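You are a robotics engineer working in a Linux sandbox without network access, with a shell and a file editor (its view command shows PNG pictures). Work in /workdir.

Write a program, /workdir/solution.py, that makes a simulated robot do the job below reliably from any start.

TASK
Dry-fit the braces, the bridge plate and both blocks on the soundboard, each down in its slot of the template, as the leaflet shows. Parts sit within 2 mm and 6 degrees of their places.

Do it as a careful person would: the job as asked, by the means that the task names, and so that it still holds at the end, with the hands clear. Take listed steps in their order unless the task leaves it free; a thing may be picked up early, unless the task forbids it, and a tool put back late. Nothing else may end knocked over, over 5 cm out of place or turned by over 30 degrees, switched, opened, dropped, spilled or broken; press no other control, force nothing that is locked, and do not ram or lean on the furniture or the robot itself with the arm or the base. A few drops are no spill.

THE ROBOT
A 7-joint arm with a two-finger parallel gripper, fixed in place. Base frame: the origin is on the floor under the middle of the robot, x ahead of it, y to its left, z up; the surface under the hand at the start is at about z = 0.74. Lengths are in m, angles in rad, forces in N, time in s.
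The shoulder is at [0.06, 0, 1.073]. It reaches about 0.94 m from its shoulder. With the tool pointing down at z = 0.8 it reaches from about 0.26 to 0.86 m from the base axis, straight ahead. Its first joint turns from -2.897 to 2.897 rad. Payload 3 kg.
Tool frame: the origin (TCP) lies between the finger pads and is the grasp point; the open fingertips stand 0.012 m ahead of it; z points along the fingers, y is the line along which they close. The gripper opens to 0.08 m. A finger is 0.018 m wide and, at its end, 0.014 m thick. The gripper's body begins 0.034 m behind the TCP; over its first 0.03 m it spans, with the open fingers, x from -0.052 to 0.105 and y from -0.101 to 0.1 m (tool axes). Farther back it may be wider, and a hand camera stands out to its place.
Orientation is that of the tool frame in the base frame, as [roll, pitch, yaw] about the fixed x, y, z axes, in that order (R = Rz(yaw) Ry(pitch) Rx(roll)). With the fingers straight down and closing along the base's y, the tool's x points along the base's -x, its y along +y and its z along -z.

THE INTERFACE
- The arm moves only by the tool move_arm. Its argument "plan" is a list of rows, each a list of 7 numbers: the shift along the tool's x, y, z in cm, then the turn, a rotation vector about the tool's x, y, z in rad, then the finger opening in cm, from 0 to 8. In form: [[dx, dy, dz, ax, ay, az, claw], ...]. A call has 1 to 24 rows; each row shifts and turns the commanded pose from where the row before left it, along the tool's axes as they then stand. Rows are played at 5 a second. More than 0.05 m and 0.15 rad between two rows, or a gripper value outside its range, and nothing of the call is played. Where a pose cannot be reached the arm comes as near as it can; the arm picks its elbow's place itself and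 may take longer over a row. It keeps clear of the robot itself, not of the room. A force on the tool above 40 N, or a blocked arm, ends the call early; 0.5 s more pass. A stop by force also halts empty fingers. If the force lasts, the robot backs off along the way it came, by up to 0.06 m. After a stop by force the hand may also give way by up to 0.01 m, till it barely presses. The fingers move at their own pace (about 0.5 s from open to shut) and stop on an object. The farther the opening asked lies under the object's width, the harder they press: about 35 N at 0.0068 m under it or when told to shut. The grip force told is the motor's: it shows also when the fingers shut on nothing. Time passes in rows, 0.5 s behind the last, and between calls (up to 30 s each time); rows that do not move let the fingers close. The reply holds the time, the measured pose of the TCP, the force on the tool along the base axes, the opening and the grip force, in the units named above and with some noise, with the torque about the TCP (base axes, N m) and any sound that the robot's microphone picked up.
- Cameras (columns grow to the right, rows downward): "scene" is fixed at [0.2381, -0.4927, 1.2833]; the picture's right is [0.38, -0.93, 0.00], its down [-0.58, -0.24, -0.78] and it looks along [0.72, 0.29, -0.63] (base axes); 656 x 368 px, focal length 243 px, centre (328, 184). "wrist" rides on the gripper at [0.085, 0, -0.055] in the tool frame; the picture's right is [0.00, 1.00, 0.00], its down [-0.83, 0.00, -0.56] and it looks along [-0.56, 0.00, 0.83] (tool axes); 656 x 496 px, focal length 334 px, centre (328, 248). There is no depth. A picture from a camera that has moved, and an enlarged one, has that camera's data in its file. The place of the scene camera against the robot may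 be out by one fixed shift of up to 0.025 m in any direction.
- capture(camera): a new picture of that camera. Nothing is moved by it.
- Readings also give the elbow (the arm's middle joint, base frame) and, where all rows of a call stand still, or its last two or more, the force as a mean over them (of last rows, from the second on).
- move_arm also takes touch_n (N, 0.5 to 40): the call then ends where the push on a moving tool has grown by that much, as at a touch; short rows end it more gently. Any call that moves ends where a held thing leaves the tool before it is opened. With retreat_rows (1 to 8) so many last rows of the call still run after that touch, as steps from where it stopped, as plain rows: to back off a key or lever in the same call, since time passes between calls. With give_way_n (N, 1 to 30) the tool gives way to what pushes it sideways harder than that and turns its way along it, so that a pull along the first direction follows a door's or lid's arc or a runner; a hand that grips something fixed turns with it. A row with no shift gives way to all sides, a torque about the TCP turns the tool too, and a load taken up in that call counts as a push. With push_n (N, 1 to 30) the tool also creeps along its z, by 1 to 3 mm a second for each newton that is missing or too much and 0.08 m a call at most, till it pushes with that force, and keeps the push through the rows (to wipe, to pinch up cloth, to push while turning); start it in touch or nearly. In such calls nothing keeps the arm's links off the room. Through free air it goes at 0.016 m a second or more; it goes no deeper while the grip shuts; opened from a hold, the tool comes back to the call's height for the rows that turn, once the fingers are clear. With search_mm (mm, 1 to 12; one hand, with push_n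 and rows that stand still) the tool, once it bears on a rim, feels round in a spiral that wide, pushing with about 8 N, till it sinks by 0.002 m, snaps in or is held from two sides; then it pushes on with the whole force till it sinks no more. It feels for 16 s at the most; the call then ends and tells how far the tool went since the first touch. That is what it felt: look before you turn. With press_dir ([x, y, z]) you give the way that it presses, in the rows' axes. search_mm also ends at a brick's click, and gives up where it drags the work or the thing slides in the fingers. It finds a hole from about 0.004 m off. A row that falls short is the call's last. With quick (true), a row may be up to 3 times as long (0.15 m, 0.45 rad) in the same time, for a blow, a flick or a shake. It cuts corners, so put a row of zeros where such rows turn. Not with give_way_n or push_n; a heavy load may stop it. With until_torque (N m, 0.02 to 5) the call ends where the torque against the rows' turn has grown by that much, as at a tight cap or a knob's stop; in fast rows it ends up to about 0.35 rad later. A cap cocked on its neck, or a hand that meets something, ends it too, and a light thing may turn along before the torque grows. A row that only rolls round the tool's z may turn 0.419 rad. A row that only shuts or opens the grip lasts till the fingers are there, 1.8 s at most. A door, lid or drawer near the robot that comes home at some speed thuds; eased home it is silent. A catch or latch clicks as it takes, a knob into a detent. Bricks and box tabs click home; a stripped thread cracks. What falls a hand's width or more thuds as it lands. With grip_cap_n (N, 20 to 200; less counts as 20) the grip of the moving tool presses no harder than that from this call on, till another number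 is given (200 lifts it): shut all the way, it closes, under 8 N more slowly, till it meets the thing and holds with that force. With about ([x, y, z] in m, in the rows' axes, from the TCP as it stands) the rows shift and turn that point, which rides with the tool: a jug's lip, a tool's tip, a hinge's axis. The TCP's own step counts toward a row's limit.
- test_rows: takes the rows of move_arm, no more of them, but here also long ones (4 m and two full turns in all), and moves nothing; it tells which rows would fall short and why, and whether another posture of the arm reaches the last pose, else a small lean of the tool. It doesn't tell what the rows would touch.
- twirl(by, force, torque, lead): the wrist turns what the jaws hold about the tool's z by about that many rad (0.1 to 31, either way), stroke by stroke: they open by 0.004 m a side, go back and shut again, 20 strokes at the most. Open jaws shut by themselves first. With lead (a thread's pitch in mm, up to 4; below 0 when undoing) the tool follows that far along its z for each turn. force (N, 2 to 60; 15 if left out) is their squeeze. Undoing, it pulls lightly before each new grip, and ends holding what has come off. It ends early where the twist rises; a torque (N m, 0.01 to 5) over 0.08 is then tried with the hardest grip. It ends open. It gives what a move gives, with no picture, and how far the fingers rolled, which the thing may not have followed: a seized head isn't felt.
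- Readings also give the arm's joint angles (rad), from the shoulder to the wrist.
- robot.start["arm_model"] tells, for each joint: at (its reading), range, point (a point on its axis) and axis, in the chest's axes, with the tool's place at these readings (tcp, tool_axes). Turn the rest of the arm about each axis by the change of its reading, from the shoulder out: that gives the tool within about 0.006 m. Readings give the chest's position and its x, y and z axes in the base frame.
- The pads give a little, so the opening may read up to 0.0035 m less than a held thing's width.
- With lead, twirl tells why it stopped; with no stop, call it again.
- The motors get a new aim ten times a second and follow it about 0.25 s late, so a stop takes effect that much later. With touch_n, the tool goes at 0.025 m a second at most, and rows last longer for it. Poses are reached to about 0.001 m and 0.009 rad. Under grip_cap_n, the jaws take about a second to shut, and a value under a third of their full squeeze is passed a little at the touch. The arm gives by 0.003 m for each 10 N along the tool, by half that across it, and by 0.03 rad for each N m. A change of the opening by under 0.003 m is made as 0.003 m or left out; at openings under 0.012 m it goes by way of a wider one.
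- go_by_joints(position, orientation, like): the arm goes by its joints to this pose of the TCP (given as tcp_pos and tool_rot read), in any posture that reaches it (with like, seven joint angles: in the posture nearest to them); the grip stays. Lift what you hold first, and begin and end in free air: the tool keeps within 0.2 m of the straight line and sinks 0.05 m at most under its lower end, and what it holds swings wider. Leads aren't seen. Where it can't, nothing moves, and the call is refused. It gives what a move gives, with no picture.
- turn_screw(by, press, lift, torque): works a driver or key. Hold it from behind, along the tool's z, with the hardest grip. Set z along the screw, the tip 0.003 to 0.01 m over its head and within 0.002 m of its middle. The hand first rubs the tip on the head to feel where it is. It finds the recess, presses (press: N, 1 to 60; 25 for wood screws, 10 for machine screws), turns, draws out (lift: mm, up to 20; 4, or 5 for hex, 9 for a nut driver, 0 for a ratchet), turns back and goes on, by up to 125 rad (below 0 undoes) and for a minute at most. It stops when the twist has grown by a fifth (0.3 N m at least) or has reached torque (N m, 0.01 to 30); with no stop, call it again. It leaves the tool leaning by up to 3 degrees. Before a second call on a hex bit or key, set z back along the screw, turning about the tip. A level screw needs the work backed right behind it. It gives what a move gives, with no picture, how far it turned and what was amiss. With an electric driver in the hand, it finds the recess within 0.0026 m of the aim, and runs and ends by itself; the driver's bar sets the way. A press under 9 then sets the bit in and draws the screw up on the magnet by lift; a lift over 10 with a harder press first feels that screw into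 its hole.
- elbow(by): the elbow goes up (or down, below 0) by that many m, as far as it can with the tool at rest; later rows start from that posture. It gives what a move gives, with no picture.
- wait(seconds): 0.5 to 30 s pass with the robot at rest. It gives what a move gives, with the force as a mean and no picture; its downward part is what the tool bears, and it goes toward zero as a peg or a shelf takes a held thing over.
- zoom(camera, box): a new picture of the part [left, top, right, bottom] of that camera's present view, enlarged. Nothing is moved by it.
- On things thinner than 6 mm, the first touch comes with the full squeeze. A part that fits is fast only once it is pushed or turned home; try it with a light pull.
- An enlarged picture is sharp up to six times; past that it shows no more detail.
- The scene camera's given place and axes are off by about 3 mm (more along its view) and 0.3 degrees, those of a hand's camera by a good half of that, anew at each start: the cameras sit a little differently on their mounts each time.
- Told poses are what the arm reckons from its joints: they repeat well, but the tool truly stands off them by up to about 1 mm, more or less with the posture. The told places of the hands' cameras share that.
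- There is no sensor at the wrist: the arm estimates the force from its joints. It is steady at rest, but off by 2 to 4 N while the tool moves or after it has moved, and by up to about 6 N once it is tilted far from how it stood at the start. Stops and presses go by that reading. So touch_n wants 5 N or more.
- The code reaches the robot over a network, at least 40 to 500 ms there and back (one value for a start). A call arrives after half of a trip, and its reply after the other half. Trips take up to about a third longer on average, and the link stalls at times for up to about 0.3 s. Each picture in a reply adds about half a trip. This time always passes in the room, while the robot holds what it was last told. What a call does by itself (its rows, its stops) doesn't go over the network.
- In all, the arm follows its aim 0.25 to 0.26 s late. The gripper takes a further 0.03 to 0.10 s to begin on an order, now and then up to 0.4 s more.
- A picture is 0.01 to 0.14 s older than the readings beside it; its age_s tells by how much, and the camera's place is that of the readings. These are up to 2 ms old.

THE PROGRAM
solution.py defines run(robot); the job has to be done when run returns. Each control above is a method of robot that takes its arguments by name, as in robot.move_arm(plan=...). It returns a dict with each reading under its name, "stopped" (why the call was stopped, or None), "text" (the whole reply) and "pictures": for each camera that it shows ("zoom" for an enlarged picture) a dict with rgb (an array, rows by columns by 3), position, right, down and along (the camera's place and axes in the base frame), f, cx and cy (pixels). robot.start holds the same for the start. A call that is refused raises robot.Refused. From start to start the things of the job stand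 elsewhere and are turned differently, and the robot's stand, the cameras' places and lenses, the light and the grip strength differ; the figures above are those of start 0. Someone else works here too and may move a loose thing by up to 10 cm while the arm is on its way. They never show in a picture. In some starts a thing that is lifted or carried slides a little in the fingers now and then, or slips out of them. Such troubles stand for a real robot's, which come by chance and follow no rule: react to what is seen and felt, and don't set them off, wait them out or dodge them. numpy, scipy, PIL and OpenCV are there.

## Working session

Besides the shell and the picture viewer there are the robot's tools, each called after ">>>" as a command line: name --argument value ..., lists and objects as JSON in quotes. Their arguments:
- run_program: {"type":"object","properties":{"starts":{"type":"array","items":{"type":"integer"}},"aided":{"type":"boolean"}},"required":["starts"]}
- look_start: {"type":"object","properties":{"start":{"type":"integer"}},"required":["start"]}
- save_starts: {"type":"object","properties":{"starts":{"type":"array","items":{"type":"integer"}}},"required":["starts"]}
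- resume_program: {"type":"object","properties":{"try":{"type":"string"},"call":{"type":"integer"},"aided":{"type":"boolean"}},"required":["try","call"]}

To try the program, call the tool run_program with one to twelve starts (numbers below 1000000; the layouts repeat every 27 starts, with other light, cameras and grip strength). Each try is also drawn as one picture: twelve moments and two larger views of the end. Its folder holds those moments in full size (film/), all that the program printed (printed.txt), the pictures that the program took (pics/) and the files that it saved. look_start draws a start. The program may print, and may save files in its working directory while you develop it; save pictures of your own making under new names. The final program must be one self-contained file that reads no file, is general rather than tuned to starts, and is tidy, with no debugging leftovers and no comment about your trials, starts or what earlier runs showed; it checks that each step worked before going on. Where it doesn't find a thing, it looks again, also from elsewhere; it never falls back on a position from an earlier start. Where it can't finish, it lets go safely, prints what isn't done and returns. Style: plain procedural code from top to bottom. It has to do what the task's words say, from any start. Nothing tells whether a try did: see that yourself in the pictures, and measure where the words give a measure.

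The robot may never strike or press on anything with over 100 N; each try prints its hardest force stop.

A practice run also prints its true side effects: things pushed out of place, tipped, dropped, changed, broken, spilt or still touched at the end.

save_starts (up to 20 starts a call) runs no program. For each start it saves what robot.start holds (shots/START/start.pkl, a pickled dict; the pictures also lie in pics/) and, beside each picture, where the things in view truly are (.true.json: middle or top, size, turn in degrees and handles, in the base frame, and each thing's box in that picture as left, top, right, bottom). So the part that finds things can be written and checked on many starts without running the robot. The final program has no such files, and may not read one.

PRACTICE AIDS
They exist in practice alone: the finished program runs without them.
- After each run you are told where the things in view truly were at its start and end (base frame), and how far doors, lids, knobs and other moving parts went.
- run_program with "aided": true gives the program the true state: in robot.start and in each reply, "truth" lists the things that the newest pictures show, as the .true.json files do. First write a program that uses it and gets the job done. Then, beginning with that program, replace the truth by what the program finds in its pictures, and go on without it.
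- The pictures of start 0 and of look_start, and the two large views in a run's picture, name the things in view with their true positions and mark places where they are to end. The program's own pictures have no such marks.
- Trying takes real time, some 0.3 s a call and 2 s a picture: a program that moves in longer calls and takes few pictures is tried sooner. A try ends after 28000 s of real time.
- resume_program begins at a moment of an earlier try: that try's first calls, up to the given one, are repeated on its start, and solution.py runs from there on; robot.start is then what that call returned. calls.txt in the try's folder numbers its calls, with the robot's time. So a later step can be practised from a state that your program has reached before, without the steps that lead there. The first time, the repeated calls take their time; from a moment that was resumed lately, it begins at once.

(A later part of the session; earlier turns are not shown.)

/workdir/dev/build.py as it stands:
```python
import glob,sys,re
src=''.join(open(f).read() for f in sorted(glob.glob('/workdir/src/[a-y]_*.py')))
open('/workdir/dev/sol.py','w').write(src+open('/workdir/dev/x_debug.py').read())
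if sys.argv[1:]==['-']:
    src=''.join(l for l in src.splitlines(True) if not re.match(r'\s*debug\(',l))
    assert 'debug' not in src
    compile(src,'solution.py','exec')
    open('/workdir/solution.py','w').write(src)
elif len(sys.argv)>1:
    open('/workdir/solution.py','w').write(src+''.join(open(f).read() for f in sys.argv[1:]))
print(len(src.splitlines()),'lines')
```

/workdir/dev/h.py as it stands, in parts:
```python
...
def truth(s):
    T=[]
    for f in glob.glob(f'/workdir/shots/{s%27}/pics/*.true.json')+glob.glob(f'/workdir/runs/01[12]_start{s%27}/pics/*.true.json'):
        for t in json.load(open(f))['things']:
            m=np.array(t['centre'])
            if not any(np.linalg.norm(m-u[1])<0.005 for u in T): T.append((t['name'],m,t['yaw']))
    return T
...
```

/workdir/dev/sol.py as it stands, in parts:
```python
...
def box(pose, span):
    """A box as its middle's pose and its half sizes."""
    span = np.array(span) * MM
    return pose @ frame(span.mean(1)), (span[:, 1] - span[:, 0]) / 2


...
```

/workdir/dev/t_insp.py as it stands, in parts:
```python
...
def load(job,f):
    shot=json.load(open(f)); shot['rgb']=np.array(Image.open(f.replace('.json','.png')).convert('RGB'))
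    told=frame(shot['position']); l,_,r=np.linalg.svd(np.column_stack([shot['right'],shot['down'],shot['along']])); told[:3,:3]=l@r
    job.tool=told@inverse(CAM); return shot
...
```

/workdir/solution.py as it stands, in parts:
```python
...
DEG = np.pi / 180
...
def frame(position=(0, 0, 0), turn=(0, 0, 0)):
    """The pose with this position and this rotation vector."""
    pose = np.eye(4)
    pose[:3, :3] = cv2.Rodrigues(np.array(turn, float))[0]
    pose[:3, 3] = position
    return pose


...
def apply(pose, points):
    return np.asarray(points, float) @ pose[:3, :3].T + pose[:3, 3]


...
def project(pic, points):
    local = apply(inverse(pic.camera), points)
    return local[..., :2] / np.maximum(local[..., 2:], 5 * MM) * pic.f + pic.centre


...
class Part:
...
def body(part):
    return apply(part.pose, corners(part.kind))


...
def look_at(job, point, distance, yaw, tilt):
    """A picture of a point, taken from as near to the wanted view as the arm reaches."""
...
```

View /workdir/dev/z.png

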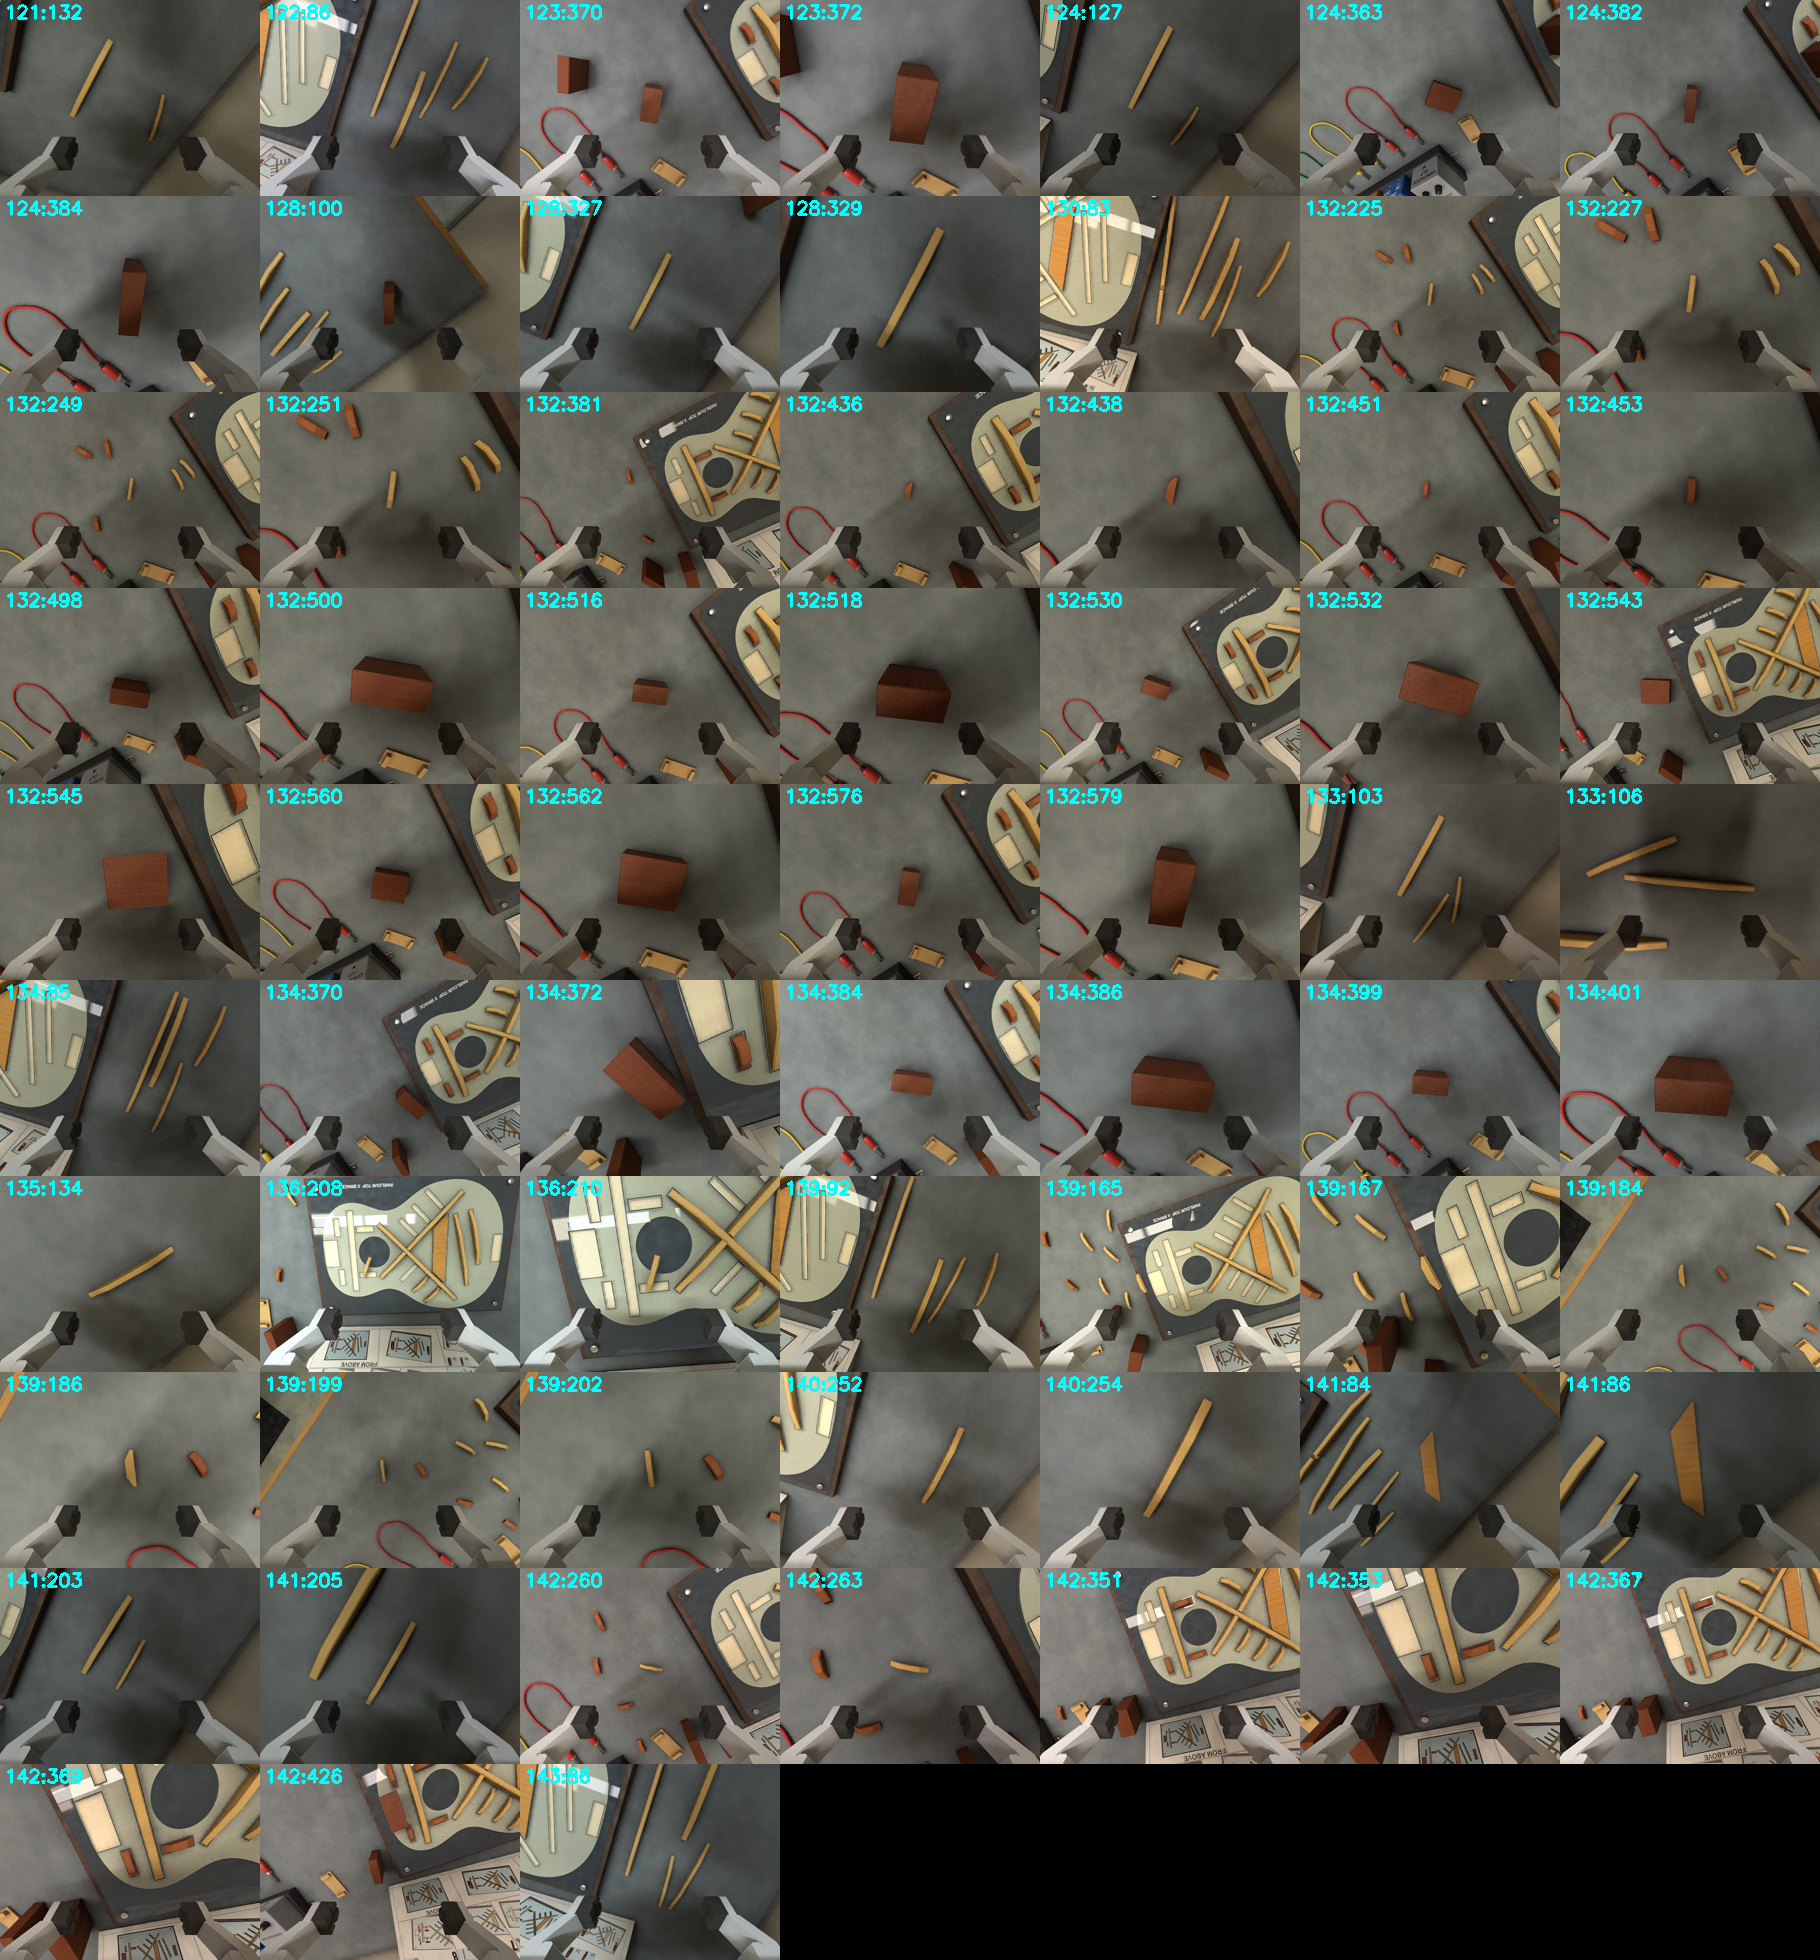

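View /workdir/runs/082_start132/film.png

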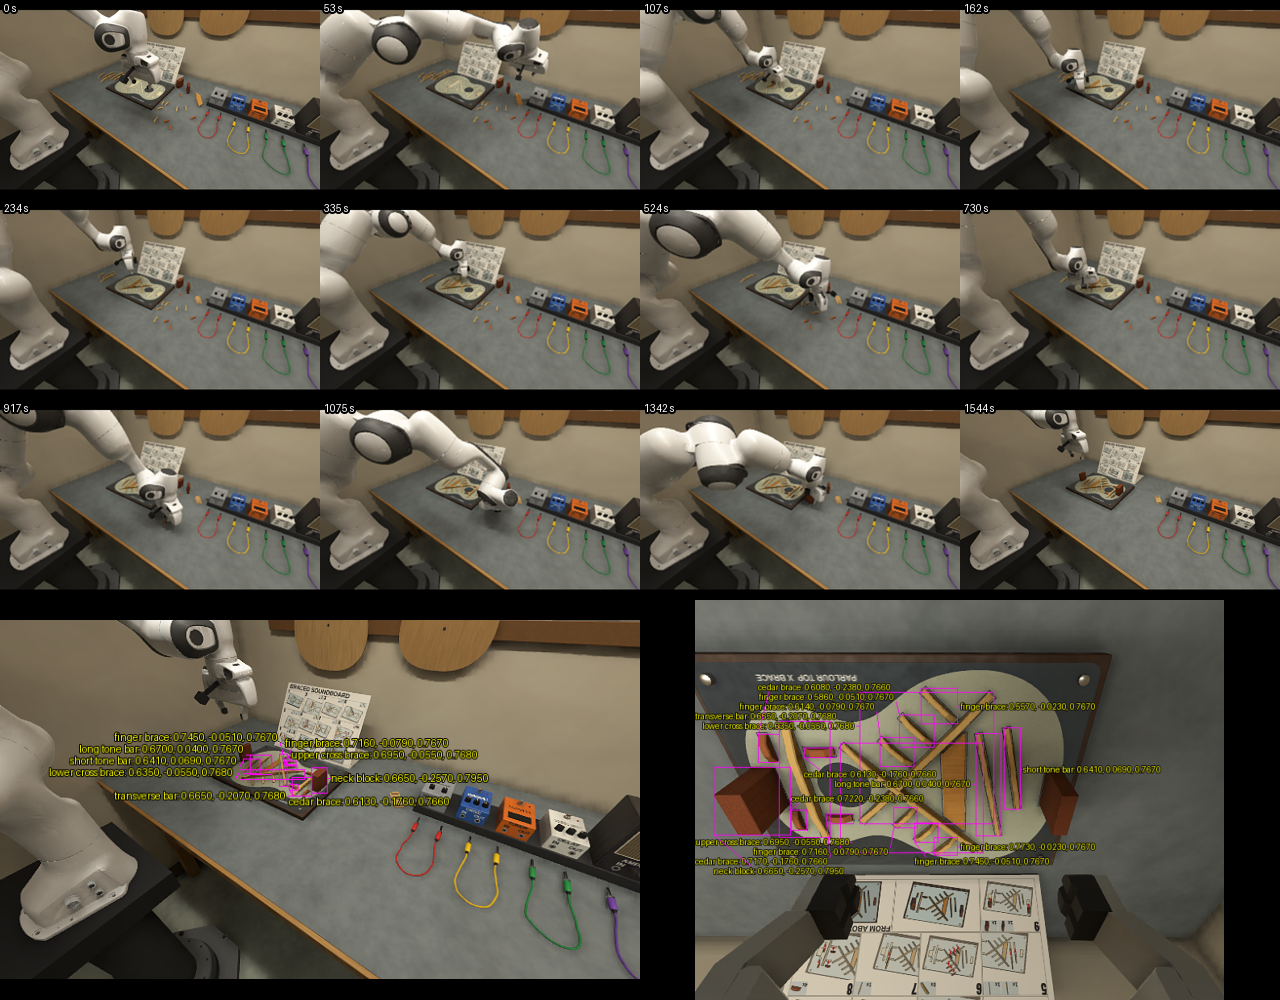

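```bash
cd /workdir; cat dev/x_debug.py; ls runs/080_start96; ls runs | awk -F_ '{print $1}' | uniq -c | tail -30 | tr '\n' ' '
```

```text
def debug(*items):
    out = []
    for it in items:
        if isinstance(it, np.ndarray) and it.shape == (4, 4):
            out.append("[%s | %s]" % (" ".join("%.1f" % v for v in it[:3, 3] * 1000), " ".join("%.1f" % v for v in Rotation.from_matrix(it[:3, :3]).as_rotvec() / DEG)))
        elif isinstance(it, Part):
            near = sorted(_truth[0] or [], key=lambda t: np.linalg.norm(np.array(t["centre"])[:2] - it.pose[:2, 3]))[:1]
            out.append(it.kind[:6] + "".join(" T(%s %s z%.0f/%.0f t%s)" % (t["name"][:4], np.int32(np.round(apply(inverse(it.pose), t["centre"])[:2] * 1000)), t["foot_top_z"][0] * 1000 - 761, t["foot_top_z"][1] * 1000 - 761 - SIZES[it.kind][2], t.get("tilt")) for t in near if "foot_top_z" in t))
        elif isinstance(it, float):
            out.append("%.2f" % it)
        else:
            out.append(str(it))
    _out(" ".join(out))


import pickle, copy, time, traceback
_t0 = time.time()
_snap, _log, _calls, _file, _truth = snap, [], [0], [], [None]
def _out(text):
    if _file:
        _file[0].write(text + "\n"); _file[0].flush()
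    else:
        print(text)
def snap(job):
    pic = _snap(job)
    _log.append(dict(call=_calls[0], told=pic.told, tool=job.tool, opening=job.opening, mount=job.mount, white=job.white, board=job.board, riser=job.riser, grip=job.grip, truth=_truth[0],
                     aim=job.aim, stance=job.stance, claw=job.claw,
                     parts=[{**{k: v for k, v in vars(p).items() if k != "seen"}, "held": p is job.held} for p in job.parts]))
    pickle.dump(_log, open("log.pkl", "wb"))
    _out("  pic %d" % (len(_log) - 1))
    return pic


class _Proxy:
    def __init__(self, robot):
        self._robot = robot
    def __getattr__(self, name):
        what = getattr(self._robot, name)
        if name in ("start", "Refused"):
            return what
        def call(**kw):
            if _calls[0] > 1100 or time.time() - _t0 > 3000:
                raise RuntimeError("dev limit")
            r = what(**kw)
            _calls[0] += 1
            if name == "zoom":
                pass
            elif name != "capture":
                extra = {k: v for k, v in kw.items() if k != "plan"}
                _out("    #%d t=%.1f %s %d %s -> %s op=%.1f g=%.0f F=%s q=%s e=%s %s %s" % (_calls[0], r["t"], name[:4], len(kw.get("plan", [])), extra or "", np.round(np.array(r["tcp_pos"]) * 1000, 1), r["opening"] * 1000, r["grip_force"], np.round(r["force"], 0), np.round(r["joint angles"], 1), np.int32(np.array(r["elbow"]) * 100), "STOP " + r["stopped"][:75] if r["stopped"] else "",
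                     " ".join("SOUND " + l for l in r["text"].splitlines() if "sound" in l.lower() or "heard" in l.lower())))
                if r["stopped"] and "as much as was asked" not in r["stopped"]:
                    _out("STOP<%s>" % r["stopped"][15:60])
            else:
                _truth[0] = r.get("truth")
            return r
        return call

_run = run
def run(robot):
    _file.append(open("log.txt", "w"))
    t = time.process_time()
    try:
        _run(_Proxy(robot))
    except Exception:
        _out("CRASH " + traceback.format_exc())
        print("CRASH")
    _out("cpu %.0f s" % (time.process_time() - t))
calls.txt
film
film.png
log.pkl
log.txt
pics
printed.txt
solution.py
     12 055       1 056       1 057       1 058       1 059       1 060       1 061       1 062       1 063       8 064       1 065       1 066       1 067       1 068       1 069       8 070       1 071      12 072       1 073       1 074       1 075       1 076      12 077       1 078       1 079      12 080      12 081      12 082       1 083       1 084 
```

```bash
cd /workdir; python3 - <<'EOF'
import glob,pickle,numpy as np
n=0
for run in sorted(glob.glob('runs/0[5-8]*')):
    try: log=pickle.load(open(run+'/log.pkl','rb'))
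    except Exception as e: continue
    if len(log)<40: continue
    n+=1
    for name in ('neck block','tail block'):
        seq=[]
        for e in log:
            for t in e.get('truth') or []:
                if t['name']==name:
                    k=t.get('tilt',0)
                    if not seq or abs(seq[-1][1]-k)>20: seq.append((e['call'],k,np.round(t['centre'][:2],2).tolist()))
        if any(k>40 for _,k,_ in seq): print(run,name,seq)
print(n)
EOF
```

```text
runs/055_start60 neck block [(7, 0, [0.78, -0.34]), (381, 90, [0.61, -0.38]), (396, 180, [0.58, -0.44])]
runs/062_start60 tail block [(1, 0, [0.76, -0.42]), (74, 90, [0.74, -0.37])]
runs/070_start55 neck block [(7, 0, [0.75, -0.24]), (417, 90, [0.45, 0.26]), (452, 180, [0.45, 0.42])]
runs/070_start56 tail block [(7, 0, [0.85, -0.32]), (444, 90, [0.58, -0.38])]
runs/072_start76 neck block [(9, 0, [0.84, -0.33]), (327, 90, [0.77, -0.34]), (356, 0, [0.61, -0.48])]
runs/080_start96 tail block [(7, 0, [0.72, -0.39]), (385, 90, [0.59, -0.16]), (397, 0, [0.4, -0.37])]
75
```

```bash
cd /workdir; python3 - <<'EOF'
s=open('runs/084_start128/solution.py').read()
a=s.index("    job.parts = [Part(s[0]"); b=s.index("            px = project(pic, body(part))")
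s=s[:a]+'''    truth = {t["name"]: t for t in robot.capture(camera="wrist")["truth"]}
    print(truth.get("tail block"), truth.get("neck block"))
    job.parts = [Part(k, frame((*truth[k]["centre"][:2], 0.74), (0, 0, (truth[k]["yaw"] + 90) * DEG))) for k in ("tail block", "neck block")]
    for part in job.parts:
        for k, (yaw, tilt, d) in enumerate(((-28, 10, 0.16), (0, 50, 0.17), (-70, 45, 0.17))):
            pic = look_at(job, apply(part.pose, (0, 0, 0.068)), d, yaw * DEG, tilt * DEG)
'''+s[b:]
open('solution.py','w').write(s)
EOF
```

```text
(no output)
```

>>> resume_program --try "081_start128" --call 21 --aided true

```text
start 128: the program crashed; ended at 57 s after 2 calls; force stops 0; side effects: none; picture: runs/085_start128/film.png
truly, at the start (base frame, m): lower cross brace middle [0.603, 0.204, 0.748], turned 4.0 degrees; upper cross brace middle [0.659, 0.247, 0.747], turned 4.0 degrees; transverse bar middle [0.642, 0.302, 0.747], turned 1.0 degrees; long tone bar middle [0.601, 0.336, 0.746], turned 5.0 degrees; short tone bar middle [0.65, 0.418, 0.746], turned -3.0 degrees; finger brace middle [0.46, -0.265, 0.746], turned 19.0 degrees; finger brace middle [0.617, -0.35, 0.746], turned 30.0 degrees; finger brace middle [0.481, -0.351, 0.746], turned 34.0 degrees; finger brace middle [0.708, -0.339, 0.746], turned -4.0 degrees; finger brace middle [0.551, -0.378, 0.746], turned -21.0 degrees; finger brace middle [0.611, -0.429, 0.746], turned -5.0 degrees; cedar brace middle [0.502, -0.454, 0.745], turned 14.0 degrees; cedar brace middle [0.754, -0.505, 0.745], turned 0.0 degrees; cedar brace middle [0.44, -0.422, 0.745], turned 20.0 degrees; cedar brace middle [0.57, -0.471, 0.745], turned 10.0 degrees; neck block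 middle [0.793, -0.347, 0.774], turned -80.0 degrees
truly, at the end (base frame, m): lower cross brace middle [0.603, 0.204, 0.748], turned 4.0 degrees; upper cross brace middle [0.659, 0.247, 0.747], turned 4.0 degrees; long tone bar middle [0.601, 0.336, 0.746], turned 5.0 degrees; finger brace middle [0.46, -0.265, 0.746], turned 19.0 degrees; finger brace middle [0.617, -0.35, 0.746], turned 30.0 degrees; finger brace middle [0.481, -0.351, 0.746], turned 34.0 degrees; finger brace middle [0.708, -0.339, 0.746], turned -4.0 degrees; finger brace middle [0.551, -0.378, 0.746], turned -21.0 degrees; finger brace middle [0.611, -0.429, 0.746], turned -5.0 degrees; cedar brace middle [0.502, -0.454, 0.745], turned 14.0 degrees; cedar brace middle [0.754, -0.505, 0.745], turned 0.0 degrees; cedar brace middle [0.44, -0.422, 0.745], turned 20.0 degrees; cedar brace middle [0.57, -0.471, 0.745], turned 10.0 degrees; neck block middle [0.793, -0.347, 0.774], turned -80.0 degrees; tail block middle [0.752, -0.415, 0.774], turned -91.0 degrees; bridge plate middle [0.808, -0.461, 0.755], turned -87.0 degrees
None {'name': 'neck block', 'centre': [0.793, -0.347, 0.774], 'size': [0.03, 0.058, 0.068], 'yaw': -80.0, 'tilt': 0, 'foot_top_z': [0.74, 0.808]}
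Traceback (most recent call last):
  File "solution.py", line 1565, in run
    job.parts = [Part(k, frame((*truth[k]["centre"][:2], 0.74), (0, 0, (truth[k]["yaw"] + 90) * DEG))) for k in ("tail block", "neck block")]
                                 ~~~~~^^^
KeyError: 'tail block'
```

```bash
cd /workdir; cp dev/final_c.py solution.py; d=$(ls -d runs/085*); ls $d; python3 - <<EOF
from PIL import Image
import numpy as np
rows=[np.hstack([np.array(Image.open(f'$d/z_{n}_{k}.png').convert('RGB').resize((600,454))) for k in range(3)]) for n in ('tail','neck')]
a=np.vstack(rows).astype(float); Image.fromarray(np.uint8(np.clip(255*(a/255)**0.7,0,255))).save('dev/z.png')
EOF
```

```text
calls.txt
film
film.png
pics
printed.txt
solution.py
Traceback (most recent call last):
  File "<stdin>", line 3, in <module>
    fp = builtins.open(filename, "rb")
FileNotFoundError: [Errno 2] No such file or directory: 'runs/085_start128/z_tail_0.png'
```

View /workdir/dev/z.png

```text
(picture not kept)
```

```bash
cd /workdir; rm dev/z.png; python3 - <<'EOF'
s=open('runs/085_start128/solution.py').read()
s=s.replace('''    truth = {t["name"]: t for t in robot.capture(camera="wrist")["truth"]}
''','''    truth = {"tail block": dict(centre=[0.752, -0.415], yaw=-91), "neck block": dict(centre=[0.793, -0.347], yaw=-80)}
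''')
open('solution.py','w').write(s)
EOF
```

```text
(no output)
```

>>> resume_program --try "081_start128" --call 21 --aided true

```text
start 128: the program ran to its end; ended at 74 s after 19 calls; force stops 0; side effects: none; picture: runs/086_start128/film.png
truly, at the start (base frame, m): lower cross brace middle [0.603, 0.204, 0.748], turned 4.0 degrees; upper cross brace middle [0.659, 0.247, 0.747], turned 4.0 degrees; transverse bar middle [0.642, 0.302, 0.747], turned 1.0 degrees; long tone bar middle [0.601, 0.336, 0.746], turned 5.0 degrees; short tone bar middle [0.65, 0.418, 0.746], turned -3.0 degrees; finger brace middle [0.46, -0.265, 0.746], turned 19.0 degrees; finger brace middle [0.617, -0.35, 0.746], turned 30.0 degrees; finger brace middle [0.481, -0.351, 0.746], turned 34.0 degrees; finger brace middle [0.708, -0.339, 0.746], turned -4.0 degrees; finger brace middle [0.551, -0.378, 0.746], turned -21.0 degrees; finger brace middle [0.611, -0.429, 0.746], turned -5.0 degrees; cedar brace middle [0.502, -0.454, 0.745], turned 14.0 degrees; cedar brace middle [0.754, -0.505, 0.745], turned 0.0 degrees; cedar brace middle [0.44, -0.422, 0.745], turned 20.0 degrees; cedar brace middle [0.57, -0.471, 0.745], turned 10.0 degrees; neck block middle [0.793, -0.347, 0.774], turned -80.0 degrees
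truly, at the end (base frame, m): lower cross brace middle [0.603, 0.204, 0.748], turned 4.0 degrees; upper cross brace middle [0.659, 0.247, 0.747], turned 4.0 degrees; transverse bar middle [0.642, 0.302, 0.747], turned 1.0 degrees; long tone bar middle [0.601, 0.336, 0.746], turned 5.0 degrees; short tone bar middle [0.65, 0.418, 0.746], turned -3.0 degrees; finger brace middle [0.46, -0.265, 0.746], turned 19.0 degrees; finger brace middle [0.617, -0.35, 0.746], turned 30.0 degrees; finger brace middle [0.481, -0.351, 0.746], turned 34.0 degrees; finger brace middle [0.708, -0.339, 0.746], turned -4.0 degrees; finger brace middle [0.551, -0.378, 0.746], turned -21.0 degrees; finger brace middle [0.611, -0.429, 0.746], turned -5.0 degrees; cedar brace middle [0.502, -0.454, 0.745], turned 14.0 degrees; cedar brace middle [0.44, -0.422, 0.745], turned 20.0 degrees; cedar brace middle [0.57, -0.471, 0.745], turned 10.0 degrees; neck block middle [0.793, -0.347, 0.774], turned -80.0 degrees; tail block middle [0.752, -0.415, 0.774], turned -91.0 degrees
{'centre': [0.752, -0.415], 'yaw': -91} {'centre': [0.793, -0.347], 'yaw': -80}
tail block 0 [207, 118, 441, 295] (496, 656, 3)
tail block 1 [216, 118, 442, 289] (496, 656, 3)
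tail block 2 [235, 140, 419, 279] (496, 656, 3)
neck block 0 [202, 113, 444, 296] (496, 656, 3)
neck block 1 [207, 112, 440, 288] (496, 656, 3)
neck block 2 [238, 140, 425, 281] (496, 656, 3)
```

```bash
cd /workdir; cp dev/final_c.py solution.py; d=$(ls -d runs/086*); ls $d; python3 - <<EOF
from PIL import Image
import numpy as np
rows=[np.hstack([np.array(Image.open(f'$d/z_{n}_{k}.png').convert('RGB').resize((600,454))) for k in range(3)]) for n in ('tail','neck')]
a=np.vstack(rows).astype(float); Image.fromarray(np.uint8(np.clip(255*(a/255)**0.7,0,255))).save('dev/z.png')
EOF
```

```text
calls.txt
film
film.png
pics
printed.txt
solution.py
z_neck_0.png
z_neck_1.png
z_neck_2.png
z_tail_0.png
z_tail_1.png
z_tail_2.png
```

View /workdir/dev/z.png

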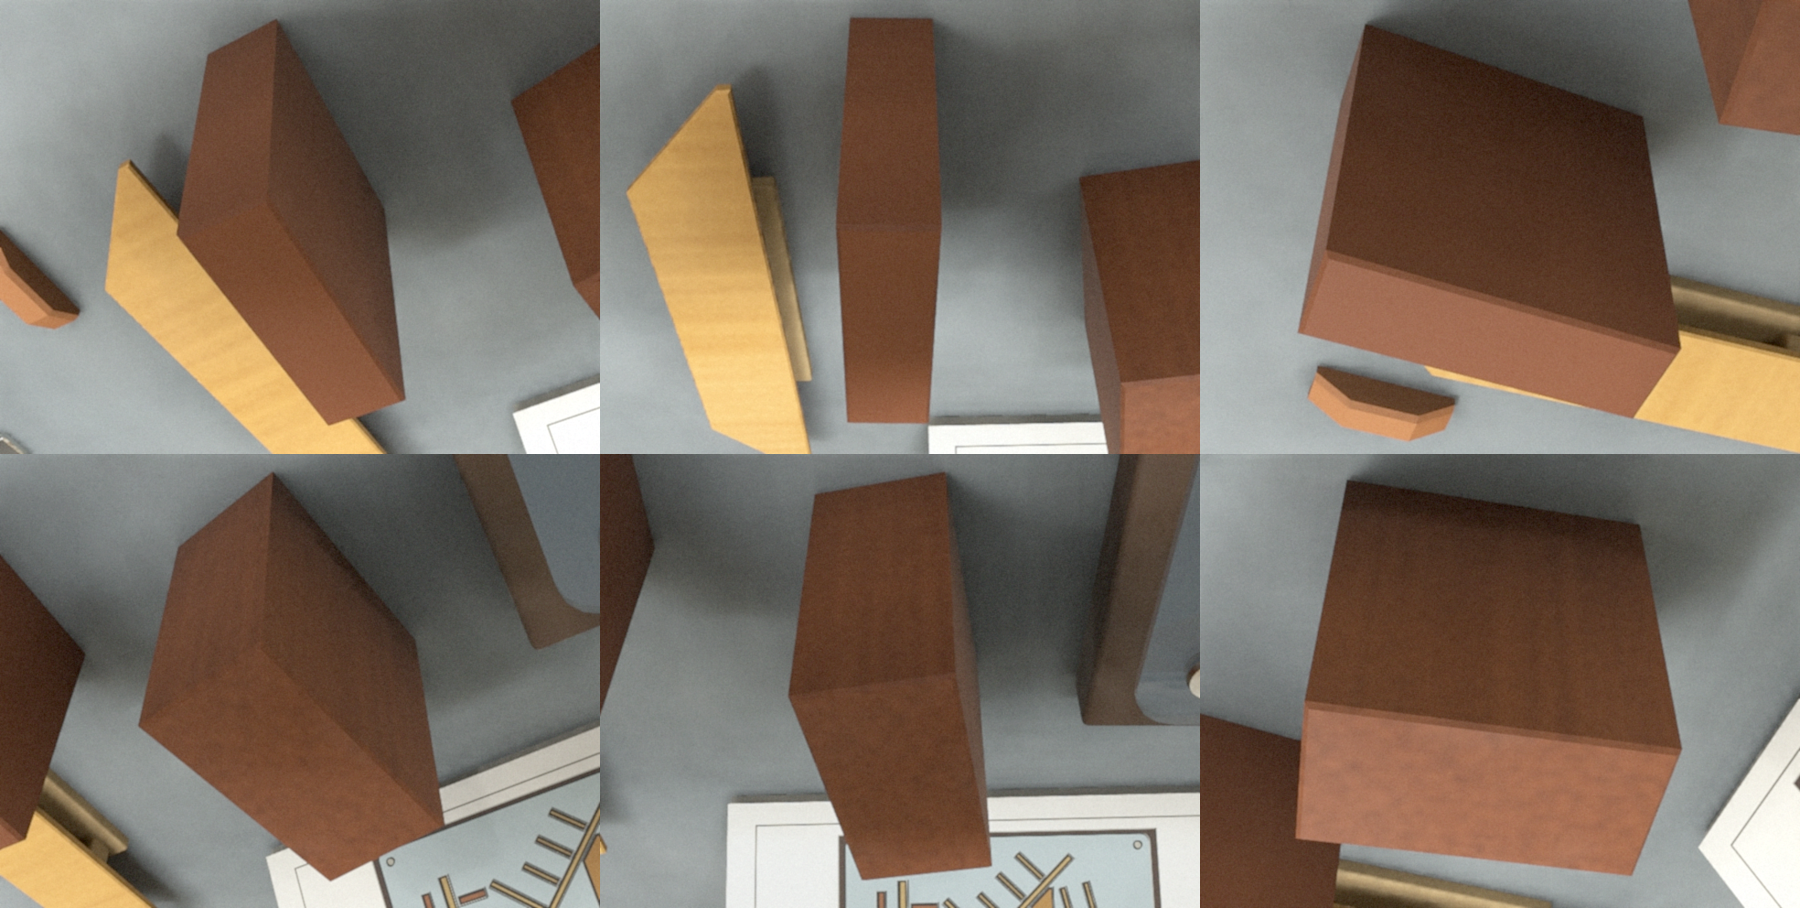

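```bash
cd /workdir; python3 - <<'EOF'
from PIL import Image
import numpy as np
def crop(f,box,k=6):
    a=np.array(Image.open(f).convert('RGB').crop(box).resize(((box[2]-box[0])*k,(box[3]-box[1])*k),Image.BICUBIC)).astype(float)
    return np.uint8(np.clip(255*(a/255)**0.7,0,255))
A='runs/084_start128/';B='runs/086_start128/'
rows=[np.hstack([crop(A+'z_tail_2.png',(90,330,190,380)),crop(A+'z_neck_2.png',(85,310,185,360)),crop(B+'z_tail_2.png',(120,260,220,310))]),
      np.hstack([crop(A+'z_tail_0.png',(330,410,430,460)),crop(A+'z_neck_0.png',(370,405,470,455)),crop(A+'z_tail_1.png',(255,220,355,270))])]
Image.fromarray(np.vstack(rows)).save('dev/z.png')
for f,r in ((A+'z_tail_2.png',(345,378)),(A+'z_neck_2.png',(320,353))):
    a=np.array(Image.open(f).convert('RGB')).astype(float)[r[0]:r[1],280:370,0].mean(1); print(np.round(a).astype(int))
EOF
```

```text
[66 66 66 66 66 66 66 65 66 65 65 65 65 70 80 84 85 86 86 86 86 86 85 84
 84 84 84 83 83 83 83 83 82]
[ 68  67  67  67  68  67  67  67  67  68  68  67  66  68  74  91 105 109
 109 109 109 108 111 122 137 144 143 143 144 144 144 144 144]
```

View /workdir/dev/z.png

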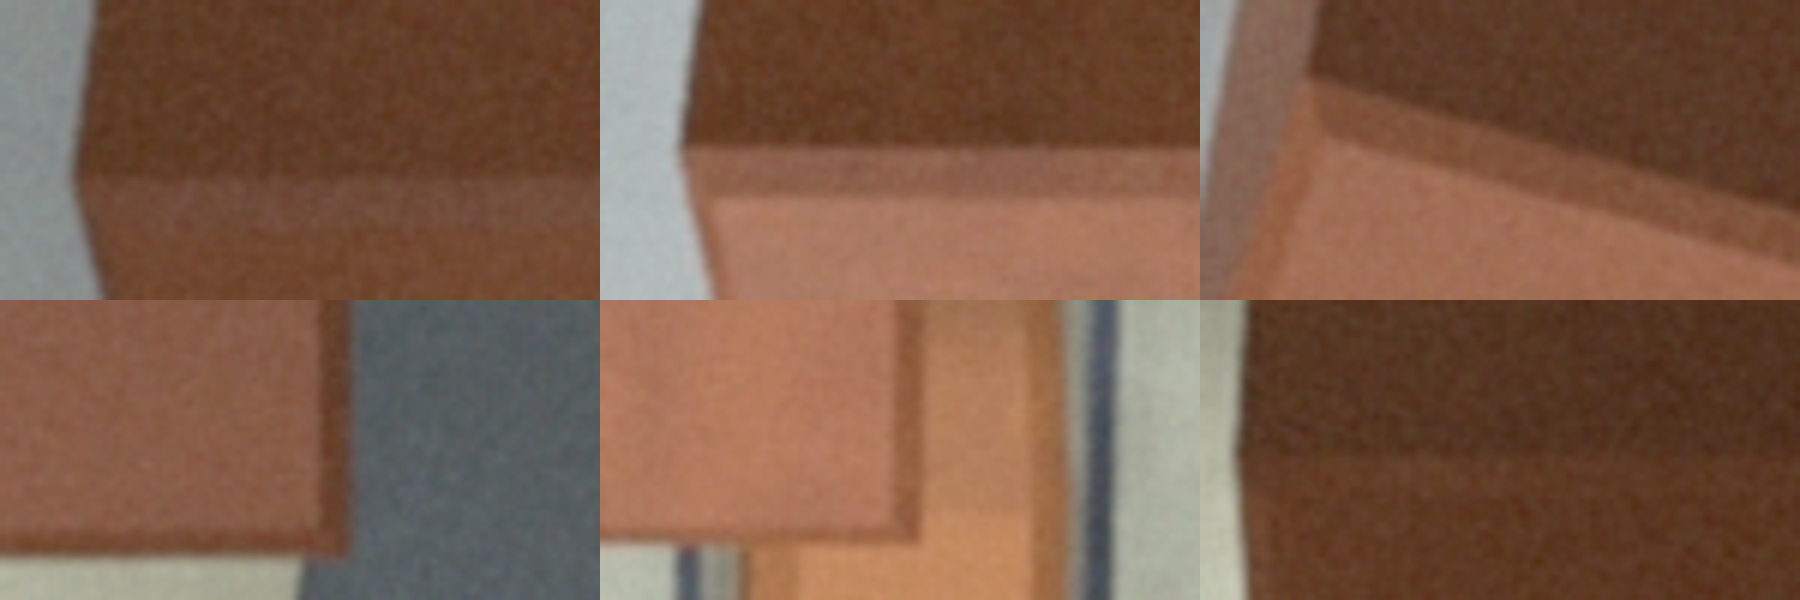

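```bash
cd /workdir; python3 dev/build.py dev/x_debug.py
```

```text
1587 lines
```

>>> run_program --starts '[123,124,128,132,134]' --aided true

```text
start 123: the program ran to its end; ended at 905 s after 372 calls; force stops 0; side effects: none; picture: runs/087_start123/film.png
truly, at the start (base frame, m): lower cross brace middle [0.67, 0.19, 0.748], turned -4.0 degrees; upper cross brace middle [0.719, 0.242, 0.747], turned 0.0 degrees; transverse bar middle [0.669, 0.287, 0.747], turned -6.0 degrees; long tone bar middle [0.621, 0.328, 0.746], turned 0.0 degrees; short tone bar middle [0.621, 0.411, 0.746], turned -22.0 degrees; finger brace middle [0.481, -0.353, 0.746], turned 2.0 degrees; finger brace middle [0.626, -0.339, 0.746], turned 7.0 degrees; finger brace middle [0.519, -0.39, 0.746], turned -17.0 degrees; finger brace middle [0.635, -0.394, 0.746], turned -11.0 degrees; finger brace middle [0.552, -0.426, 0.746], turned -5.0 degrees; finger brace middle [0.65, -0.425, 0.746], turned 0.0 degrees; cedar brace middle [0.533, -0.461, 0.745], turned -15.0 degrees; cedar brace middle [0.626, -0.457, 0.745], turned -8.0 degrees; cedar brace middle [0.594, -0.564, 0.745], turned -7.0 degrees; cedar brace middle [0.724, -0.451, 0.745], turned -15.0 degrees; neck block middle [0.812, -0.354, 0.774], turned -59.0 degrees
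truly, at the end (base frame, m): lower cross brace middle [0.634, -0.055, 0.768], turned -45.0 degrees; upper cross brace middle [0.694, -0.055, 0.768], turned -135.0 degrees; transverse bar middle [0.665, -0.207, 0.768], turned 0.0 degrees; long tone bar middle [0.67, 0.041, 0.767], turned 13.0 degrees; short tone bar middle [0.641, 0.069, 0.767], turned 13.0 degrees; finger brace middle [0.586, -0.051, 0.767], turned 45.0 degrees; finger brace middle [0.557, -0.024, 0.767], turned 45.0 degrees; finger brace middle [0.716, -0.08, 0.767], turned -45.0 degrees; finger brace middle [0.614, -0.079, 0.767], turned 46.0 degrees; finger brace middle [0.773, -0.023, 0.767], turned -44.0 degrees; finger brace middle [0.745, -0.051, 0.767], turned 135.0 degrees; cedar brace middle [0.613, -0.176, 0.766], turned -90.0 degrees; cedar brace middle [0.722, -0.238, 0.766], turned 0.0 degrees; cedar brace middle [0.717, -0.176, 0.766], turned -90.0 degrees; cedar brace middle [0.608, -0.238, 0.766], turned 0.0 degrees; neck block middle [0.665, -0.257, 0.795], turned -90.0 degrees
All parts sit in their slots.

start 124: the program ran to its end; ended at 1139 s after 415 calls; force stops 0; side effects: none; picture: runs/087_start124/film.png
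truly, at the start (base frame, m): lower cross brace middle [0.76, 0.194, 0.748], turned 2.0 degrees; upper cross brace middle [0.711, 0.24, 0.747], turned -3.0 degrees; transverse bar middle [0.662, 0.288, 0.747], turned -2.0 degrees; long tone bar middle [0.727, 0.318, 0.746], turned 1.0 degrees; short tone bar middle [0.696, 0.351, 0.746], turned -7.0 degrees; finger brace middle [0.433, -0.255, 0.746], turned -28.0 degrees; finger brace middle [0.581, -0.344, 0.746], turned -34.0 degrees; finger brace middle [0.463, -0.312, 0.746], turned -21.0 degrees; finger brace middle [0.681, -0.348, 0.746], turned 0.0 degrees; finger brace middle [0.533, -0.405, 0.746], turned -21.0 degrees; finger brace middle [0.714, -0.42, 0.746], turned 34.0 degrees; cedar brace middle [0.443, -0.389, 0.745], turned -25.0 degrees; cedar brace middle [0.618, -0.471, 0.745], turned 10.0 degrees; cedar brace middle [0.521, -0.537, 0.745], turned -18.0 degrees; cedar brace middle [0.541, -0.466, 0.745], turned 33.0 degrees; neck block middle [0.806, -0.354, 0.774], turned -103.0 degrees
truly, at the end (base frame, m): lower cross brace middle [0.635, -0.055, 0.768], turned -45.0 degrees; upper cross brace middle [0.694, -0.055, 0.768], turned -135.0 degrees; transverse bar middle [0.665, -0.207, 0.768], turned 0.0 degrees; long tone bar middle [0.67, 0.041, 0.767], turned 13.0 degrees; short tone bar middle [0.641, 0.069, 0.767], turned 13.0 degrees; finger brace middle [0.557, -0.024, 0.767], turned 45.0 degrees; finger brace middle [0.716, -0.08, 0.767], turned -45.0 degrees; finger brace middle [0.585, -0.052, 0.767], turned 45.0 degrees; finger brace middle [0.614, -0.08, 0.767], turned 45.0 degrees; finger brace middle [0.745, -0.052, 0.767], turned -45.0 degrees; finger brace middle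 [0.772, -0.023, 0.767], turned -45.0 degrees; cedar brace middle [0.722, -0.238, 0.766], turned 0.0 degrees; cedar brace middle [0.613, -0.176, 0.766], turned 90.0 degrees; cedar brace middle [0.608, -0.238, 0.766], turned 0.0 degrees; cedar brace middle [0.717, -0.176, 0.766], turned 91.0 degrees; neck block middle [0.665, -0.257, 0.795], turned -90.0 degrees
All parts sit in their slots.

start 128: the program ran to its end; ended at 1075 s after 433 calls; force stops 0; side effects: none; picture: runs/087_start128/film.png
truly, at the start (base frame, m): lower cross brace middle [0.603, 0.204, 0.748], turned 4.0 degrees; upper cross brace middle [0.659, 0.247, 0.747], turned 4.0 degrees; transverse bar middle [0.642, 0.302, 0.747], turned 1.0 degrees; long tone bar middle [0.601, 0.336, 0.746], turned 5.0 degrees; short tone bar middle [0.65, 0.418, 0.746], turned -3.0 degrees; finger brace middle [0.46, -0.265, 0.746], turned 19.0 degrees; finger brace middle [0.617, -0.35, 0.746], turned 30.0 degrees; finger brace middle [0.481, -0.351, 0.746], turned 34.0 degrees; finger brace middle [0.708, -0.339, 0.746], turned -4.0 degrees; finger brace middle [0.551, -0.378, 0.746], turned -21.0 degrees; finger brace middle [0.611, -0.429, 0.746], turned -5.0 degrees; cedar brace middle [0.502, -0.454, 0.745], turned 14.0 degrees; cedar brace middle [0.754, -0.505, 0.745], turned 0.0 degrees; cedar brace middle [0.44, -0.422, 0.745], turned 20.0 degrees; cedar brace middle [0.57, -0.471, 0.745], turned 10.0 degrees; neck block middle [0.793, -0.347, 0.774], turned -80.0 degrees
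truly, at the end (base frame, m): lower cross brace middle [0.634, -0.055, 0.768], turned -45.0 degrees; upper cross brace middle [0.694, -0.055, 0.768], turned -135.0 degrees; transverse bar middle [0.665, -0.207, 0.768], turned 0.0 degrees; long tone bar middle [0.67, 0.041, 0.767], turned 13.0 degrees; short tone bar middle [0.641, 0.069, 0.767], turned 13.0 degrees; finger brace middle [0.586, -0.051, 0.767], turned 45.0 degrees; finger brace middle [0.717, -0.08, 0.767], turned -45.0 degrees; finger brace middle [0.744, -0.052, 0.767], turned -45.0 degrees; finger brace middle [0.614, -0.08, 0.767], turned 45.0 degrees; finger brace middle [0.773, -0.023, 0.767], turned -45.0 degrees; finger brace middle [0.558, -0.023, 0.767], turned 46.0 degrees; cedar brace middle [0.613, -0.176, 0.766], turned 90.0 degrees; cedar brace middle [0.608, -0.238, 0.766], turned 0.0 degrees; cedar brace middle [0.722, -0.238, 0.766], turned 0.0 degrees; cedar brace middle [0.717, -0.176, 0.766], turned 90.0 degrees; neck block middle [0.665, -0.257, 0.795], turned -90.0 degrees
All parts sit in their slots.

start 132: the program ran to its end; ended at 1070 s after 390 calls; force stops 1, the hardest at 40 N; side effects: none; picture: runs/087_start132/film.png
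truly, at the start (base frame, m): lower cross brace middle [0.749, 0.216, 0.748], turned 0.0 degrees; upper cross brace middle [0.742, 0.254, 0.747], turned 2.0 degrees; transverse bar middle [0.638, 0.297, 0.747], turned 3.0 degrees; long tone bar middle [0.677, 0.342, 0.746], turned 4.0 degrees; short tone bar middle [0.634, 0.395, 0.746], turned 24.0 degrees; finger brace middle [0.547, -0.337, 0.746], turned -33.0 degrees; finger brace middle [0.615, -0.352, 0.746], turned -8.0 degrees; finger brace middle [0.457, -0.37, 0.746], turned 6.0 degrees; finger brace middle [0.609, -0.324, 0.746], turned 5.0 degrees; finger brace middle [0.648, -0.476, 0.746], turned 29.0 degrees; finger brace middle [0.608, -0.432, 0.746], turned 19.0 degrees; cedar brace middle [0.479, -0.429, 0.745], turned -26.0 degrees; cedar brace middle [0.755, -0.387, 0.745], turned 32.0 degrees; cedar brace middle [0.455, -0.47, 0.745], turned 22.0 degrees; cedar brace middle [0.59, -0.549, 0.745], turned -28.0 degrees; neck block middle [0.864, -0.324, 0.774], turned -101.0 degrees
truly, at the end (base frame, m): lower cross brace middle [0.635, -0.055, 0.768], turned -45.0 degrees; upper cross brace middle [0.695, -0.055, 0.768], turned -135.0 degrees; transverse bar middle [0.665, -0.207, 0.768], turned 0.0 degrees; long tone bar middle [0.669, 0.041, 0.767], turned 13.0 degrees; short tone bar middle [0.641, 0.069, 0.767], turned 13.0 degrees; finger brace middle [0.614, -0.079, 0.767], turned -135.0 degrees; finger brace middle [0.585, -0.051, 0.767], turned 45.0 degrees; finger brace middle [0.716, -0.08, 0.767], turned -45.0 degrees; finger brace middle [0.557, -0.023, 0.767], turned 45.0 degrees; finger brace middle [0.773, -0.024, 0.767], turned -45.0 degrees; finger brace middle [0.744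, -0.051, 0.767], turned -45.0 degrees; cedar brace middle [0.722, -0.238, 0.766], turned 0.0 degrees; cedar brace middle [0.608, -0.238, 0.766], turned 0.0 degrees; cedar brace middle [0.613, -0.176, 0.766], turned 90.0 degrees; cedar brace middle [0.717, -0.176, 0.766], turned -90.0 degrees; neck block middle [0.665, -0.257, 0.795], turned 90.0 degrees
All parts sit in their slots.

start 134: the program ran to its end; ended at 965 s after 379 calls; force stops 0; side effects: none; picture: runs/087_start134/film.png
truly, at the start (base frame, m): lower cross brace middle [0.602, 0.188, 0.748], turned 1.0 degrees; upper cross brace middle [0.681, 0.239, 0.747], turned -2.0 degrees; transverse bar middle [0.595, 0.285, 0.747], turned 0.0 degrees; long tone bar middle [0.7, 0.326, 0.746], turned 0.0 degrees; short tone bar middle [0.554, 0.357, 0.746], turned -2.0 degrees; finger brace middle [0.465, -0.334, 0.746], turned 8.0 degrees; finger brace middle [0.745, -0.357, 0.746], turned 34.0 degrees; finger brace middle [0.586, -0.398, 0.746], turned -1.0 degrees; finger brace middle [0.611, -0.37, 0.746], turned 4.0 degrees; finger brace middle [0.507, -0.395, 0.746], turned 16.0 degrees; finger brace middle [0.619, -0.44, 0.746], turned -20.0 degrees; cedar brace middle [0.488, -0.462, 0.745], turned 24.0 degrees; cedar brace middle [0.655, -0.478, 0.745], turned 13.0 degrees; cedar brace middle [0.526, -0.533, 0.745], turned -18.0 degrees; cedar brace middle [0.541, -0.472, 0.745], turned -29.0 degrees; neck block middle [0.822, -0.366, 0.774], turned -60.0 degrees
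truly, at the end (base frame, m): lower cross brace middle [0.635, -0.055, 0.768], turned -45.0 degrees; upper cross brace middle [0.695, -0.055, 0.768], turned -135.0 degrees; transverse bar middle [0.665, -0.206, 0.768], turned 0.0 degrees; long tone bar middle [0.67, 0.041, 0.767], turned 13.0 degrees; short tone bar middle [0.641, 0.069, 0.767], turned 13.0 degrees; finger brace middle [0.585, -0.051, 0.767], turned 45.0 degrees; finger brace middle [0.558, -0.023, 0.767], turned 45.0 degrees; finger brace middle [0.716, -0.079, 0.767], turned 135.0 degrees; finger brace middle [0.614, -0.079, 0.767], turned 45.0 degrees; finger brace middle [0.745, -0.051, 0.767], turned -45.0 degrees; finger brace middle [0.773, -0.023, 0.767], turned -45.0 degrees; cedar brace middle [0.609, -0.238, 0.766], turned 0.0 degrees; cedar brace middle [0.613, -0.176, 0.766], turned 90.0 degrees; cedar brace middle [0.717, -0.176, 0.766], turned -90.0 degrees; cedar brace middle [0.722, -0.238, 0.766], turned 0.0 degrees; neck block middle [0.665, -0.257, 0.795], turned -90.0 degrees
All parts sit in their slots.
```

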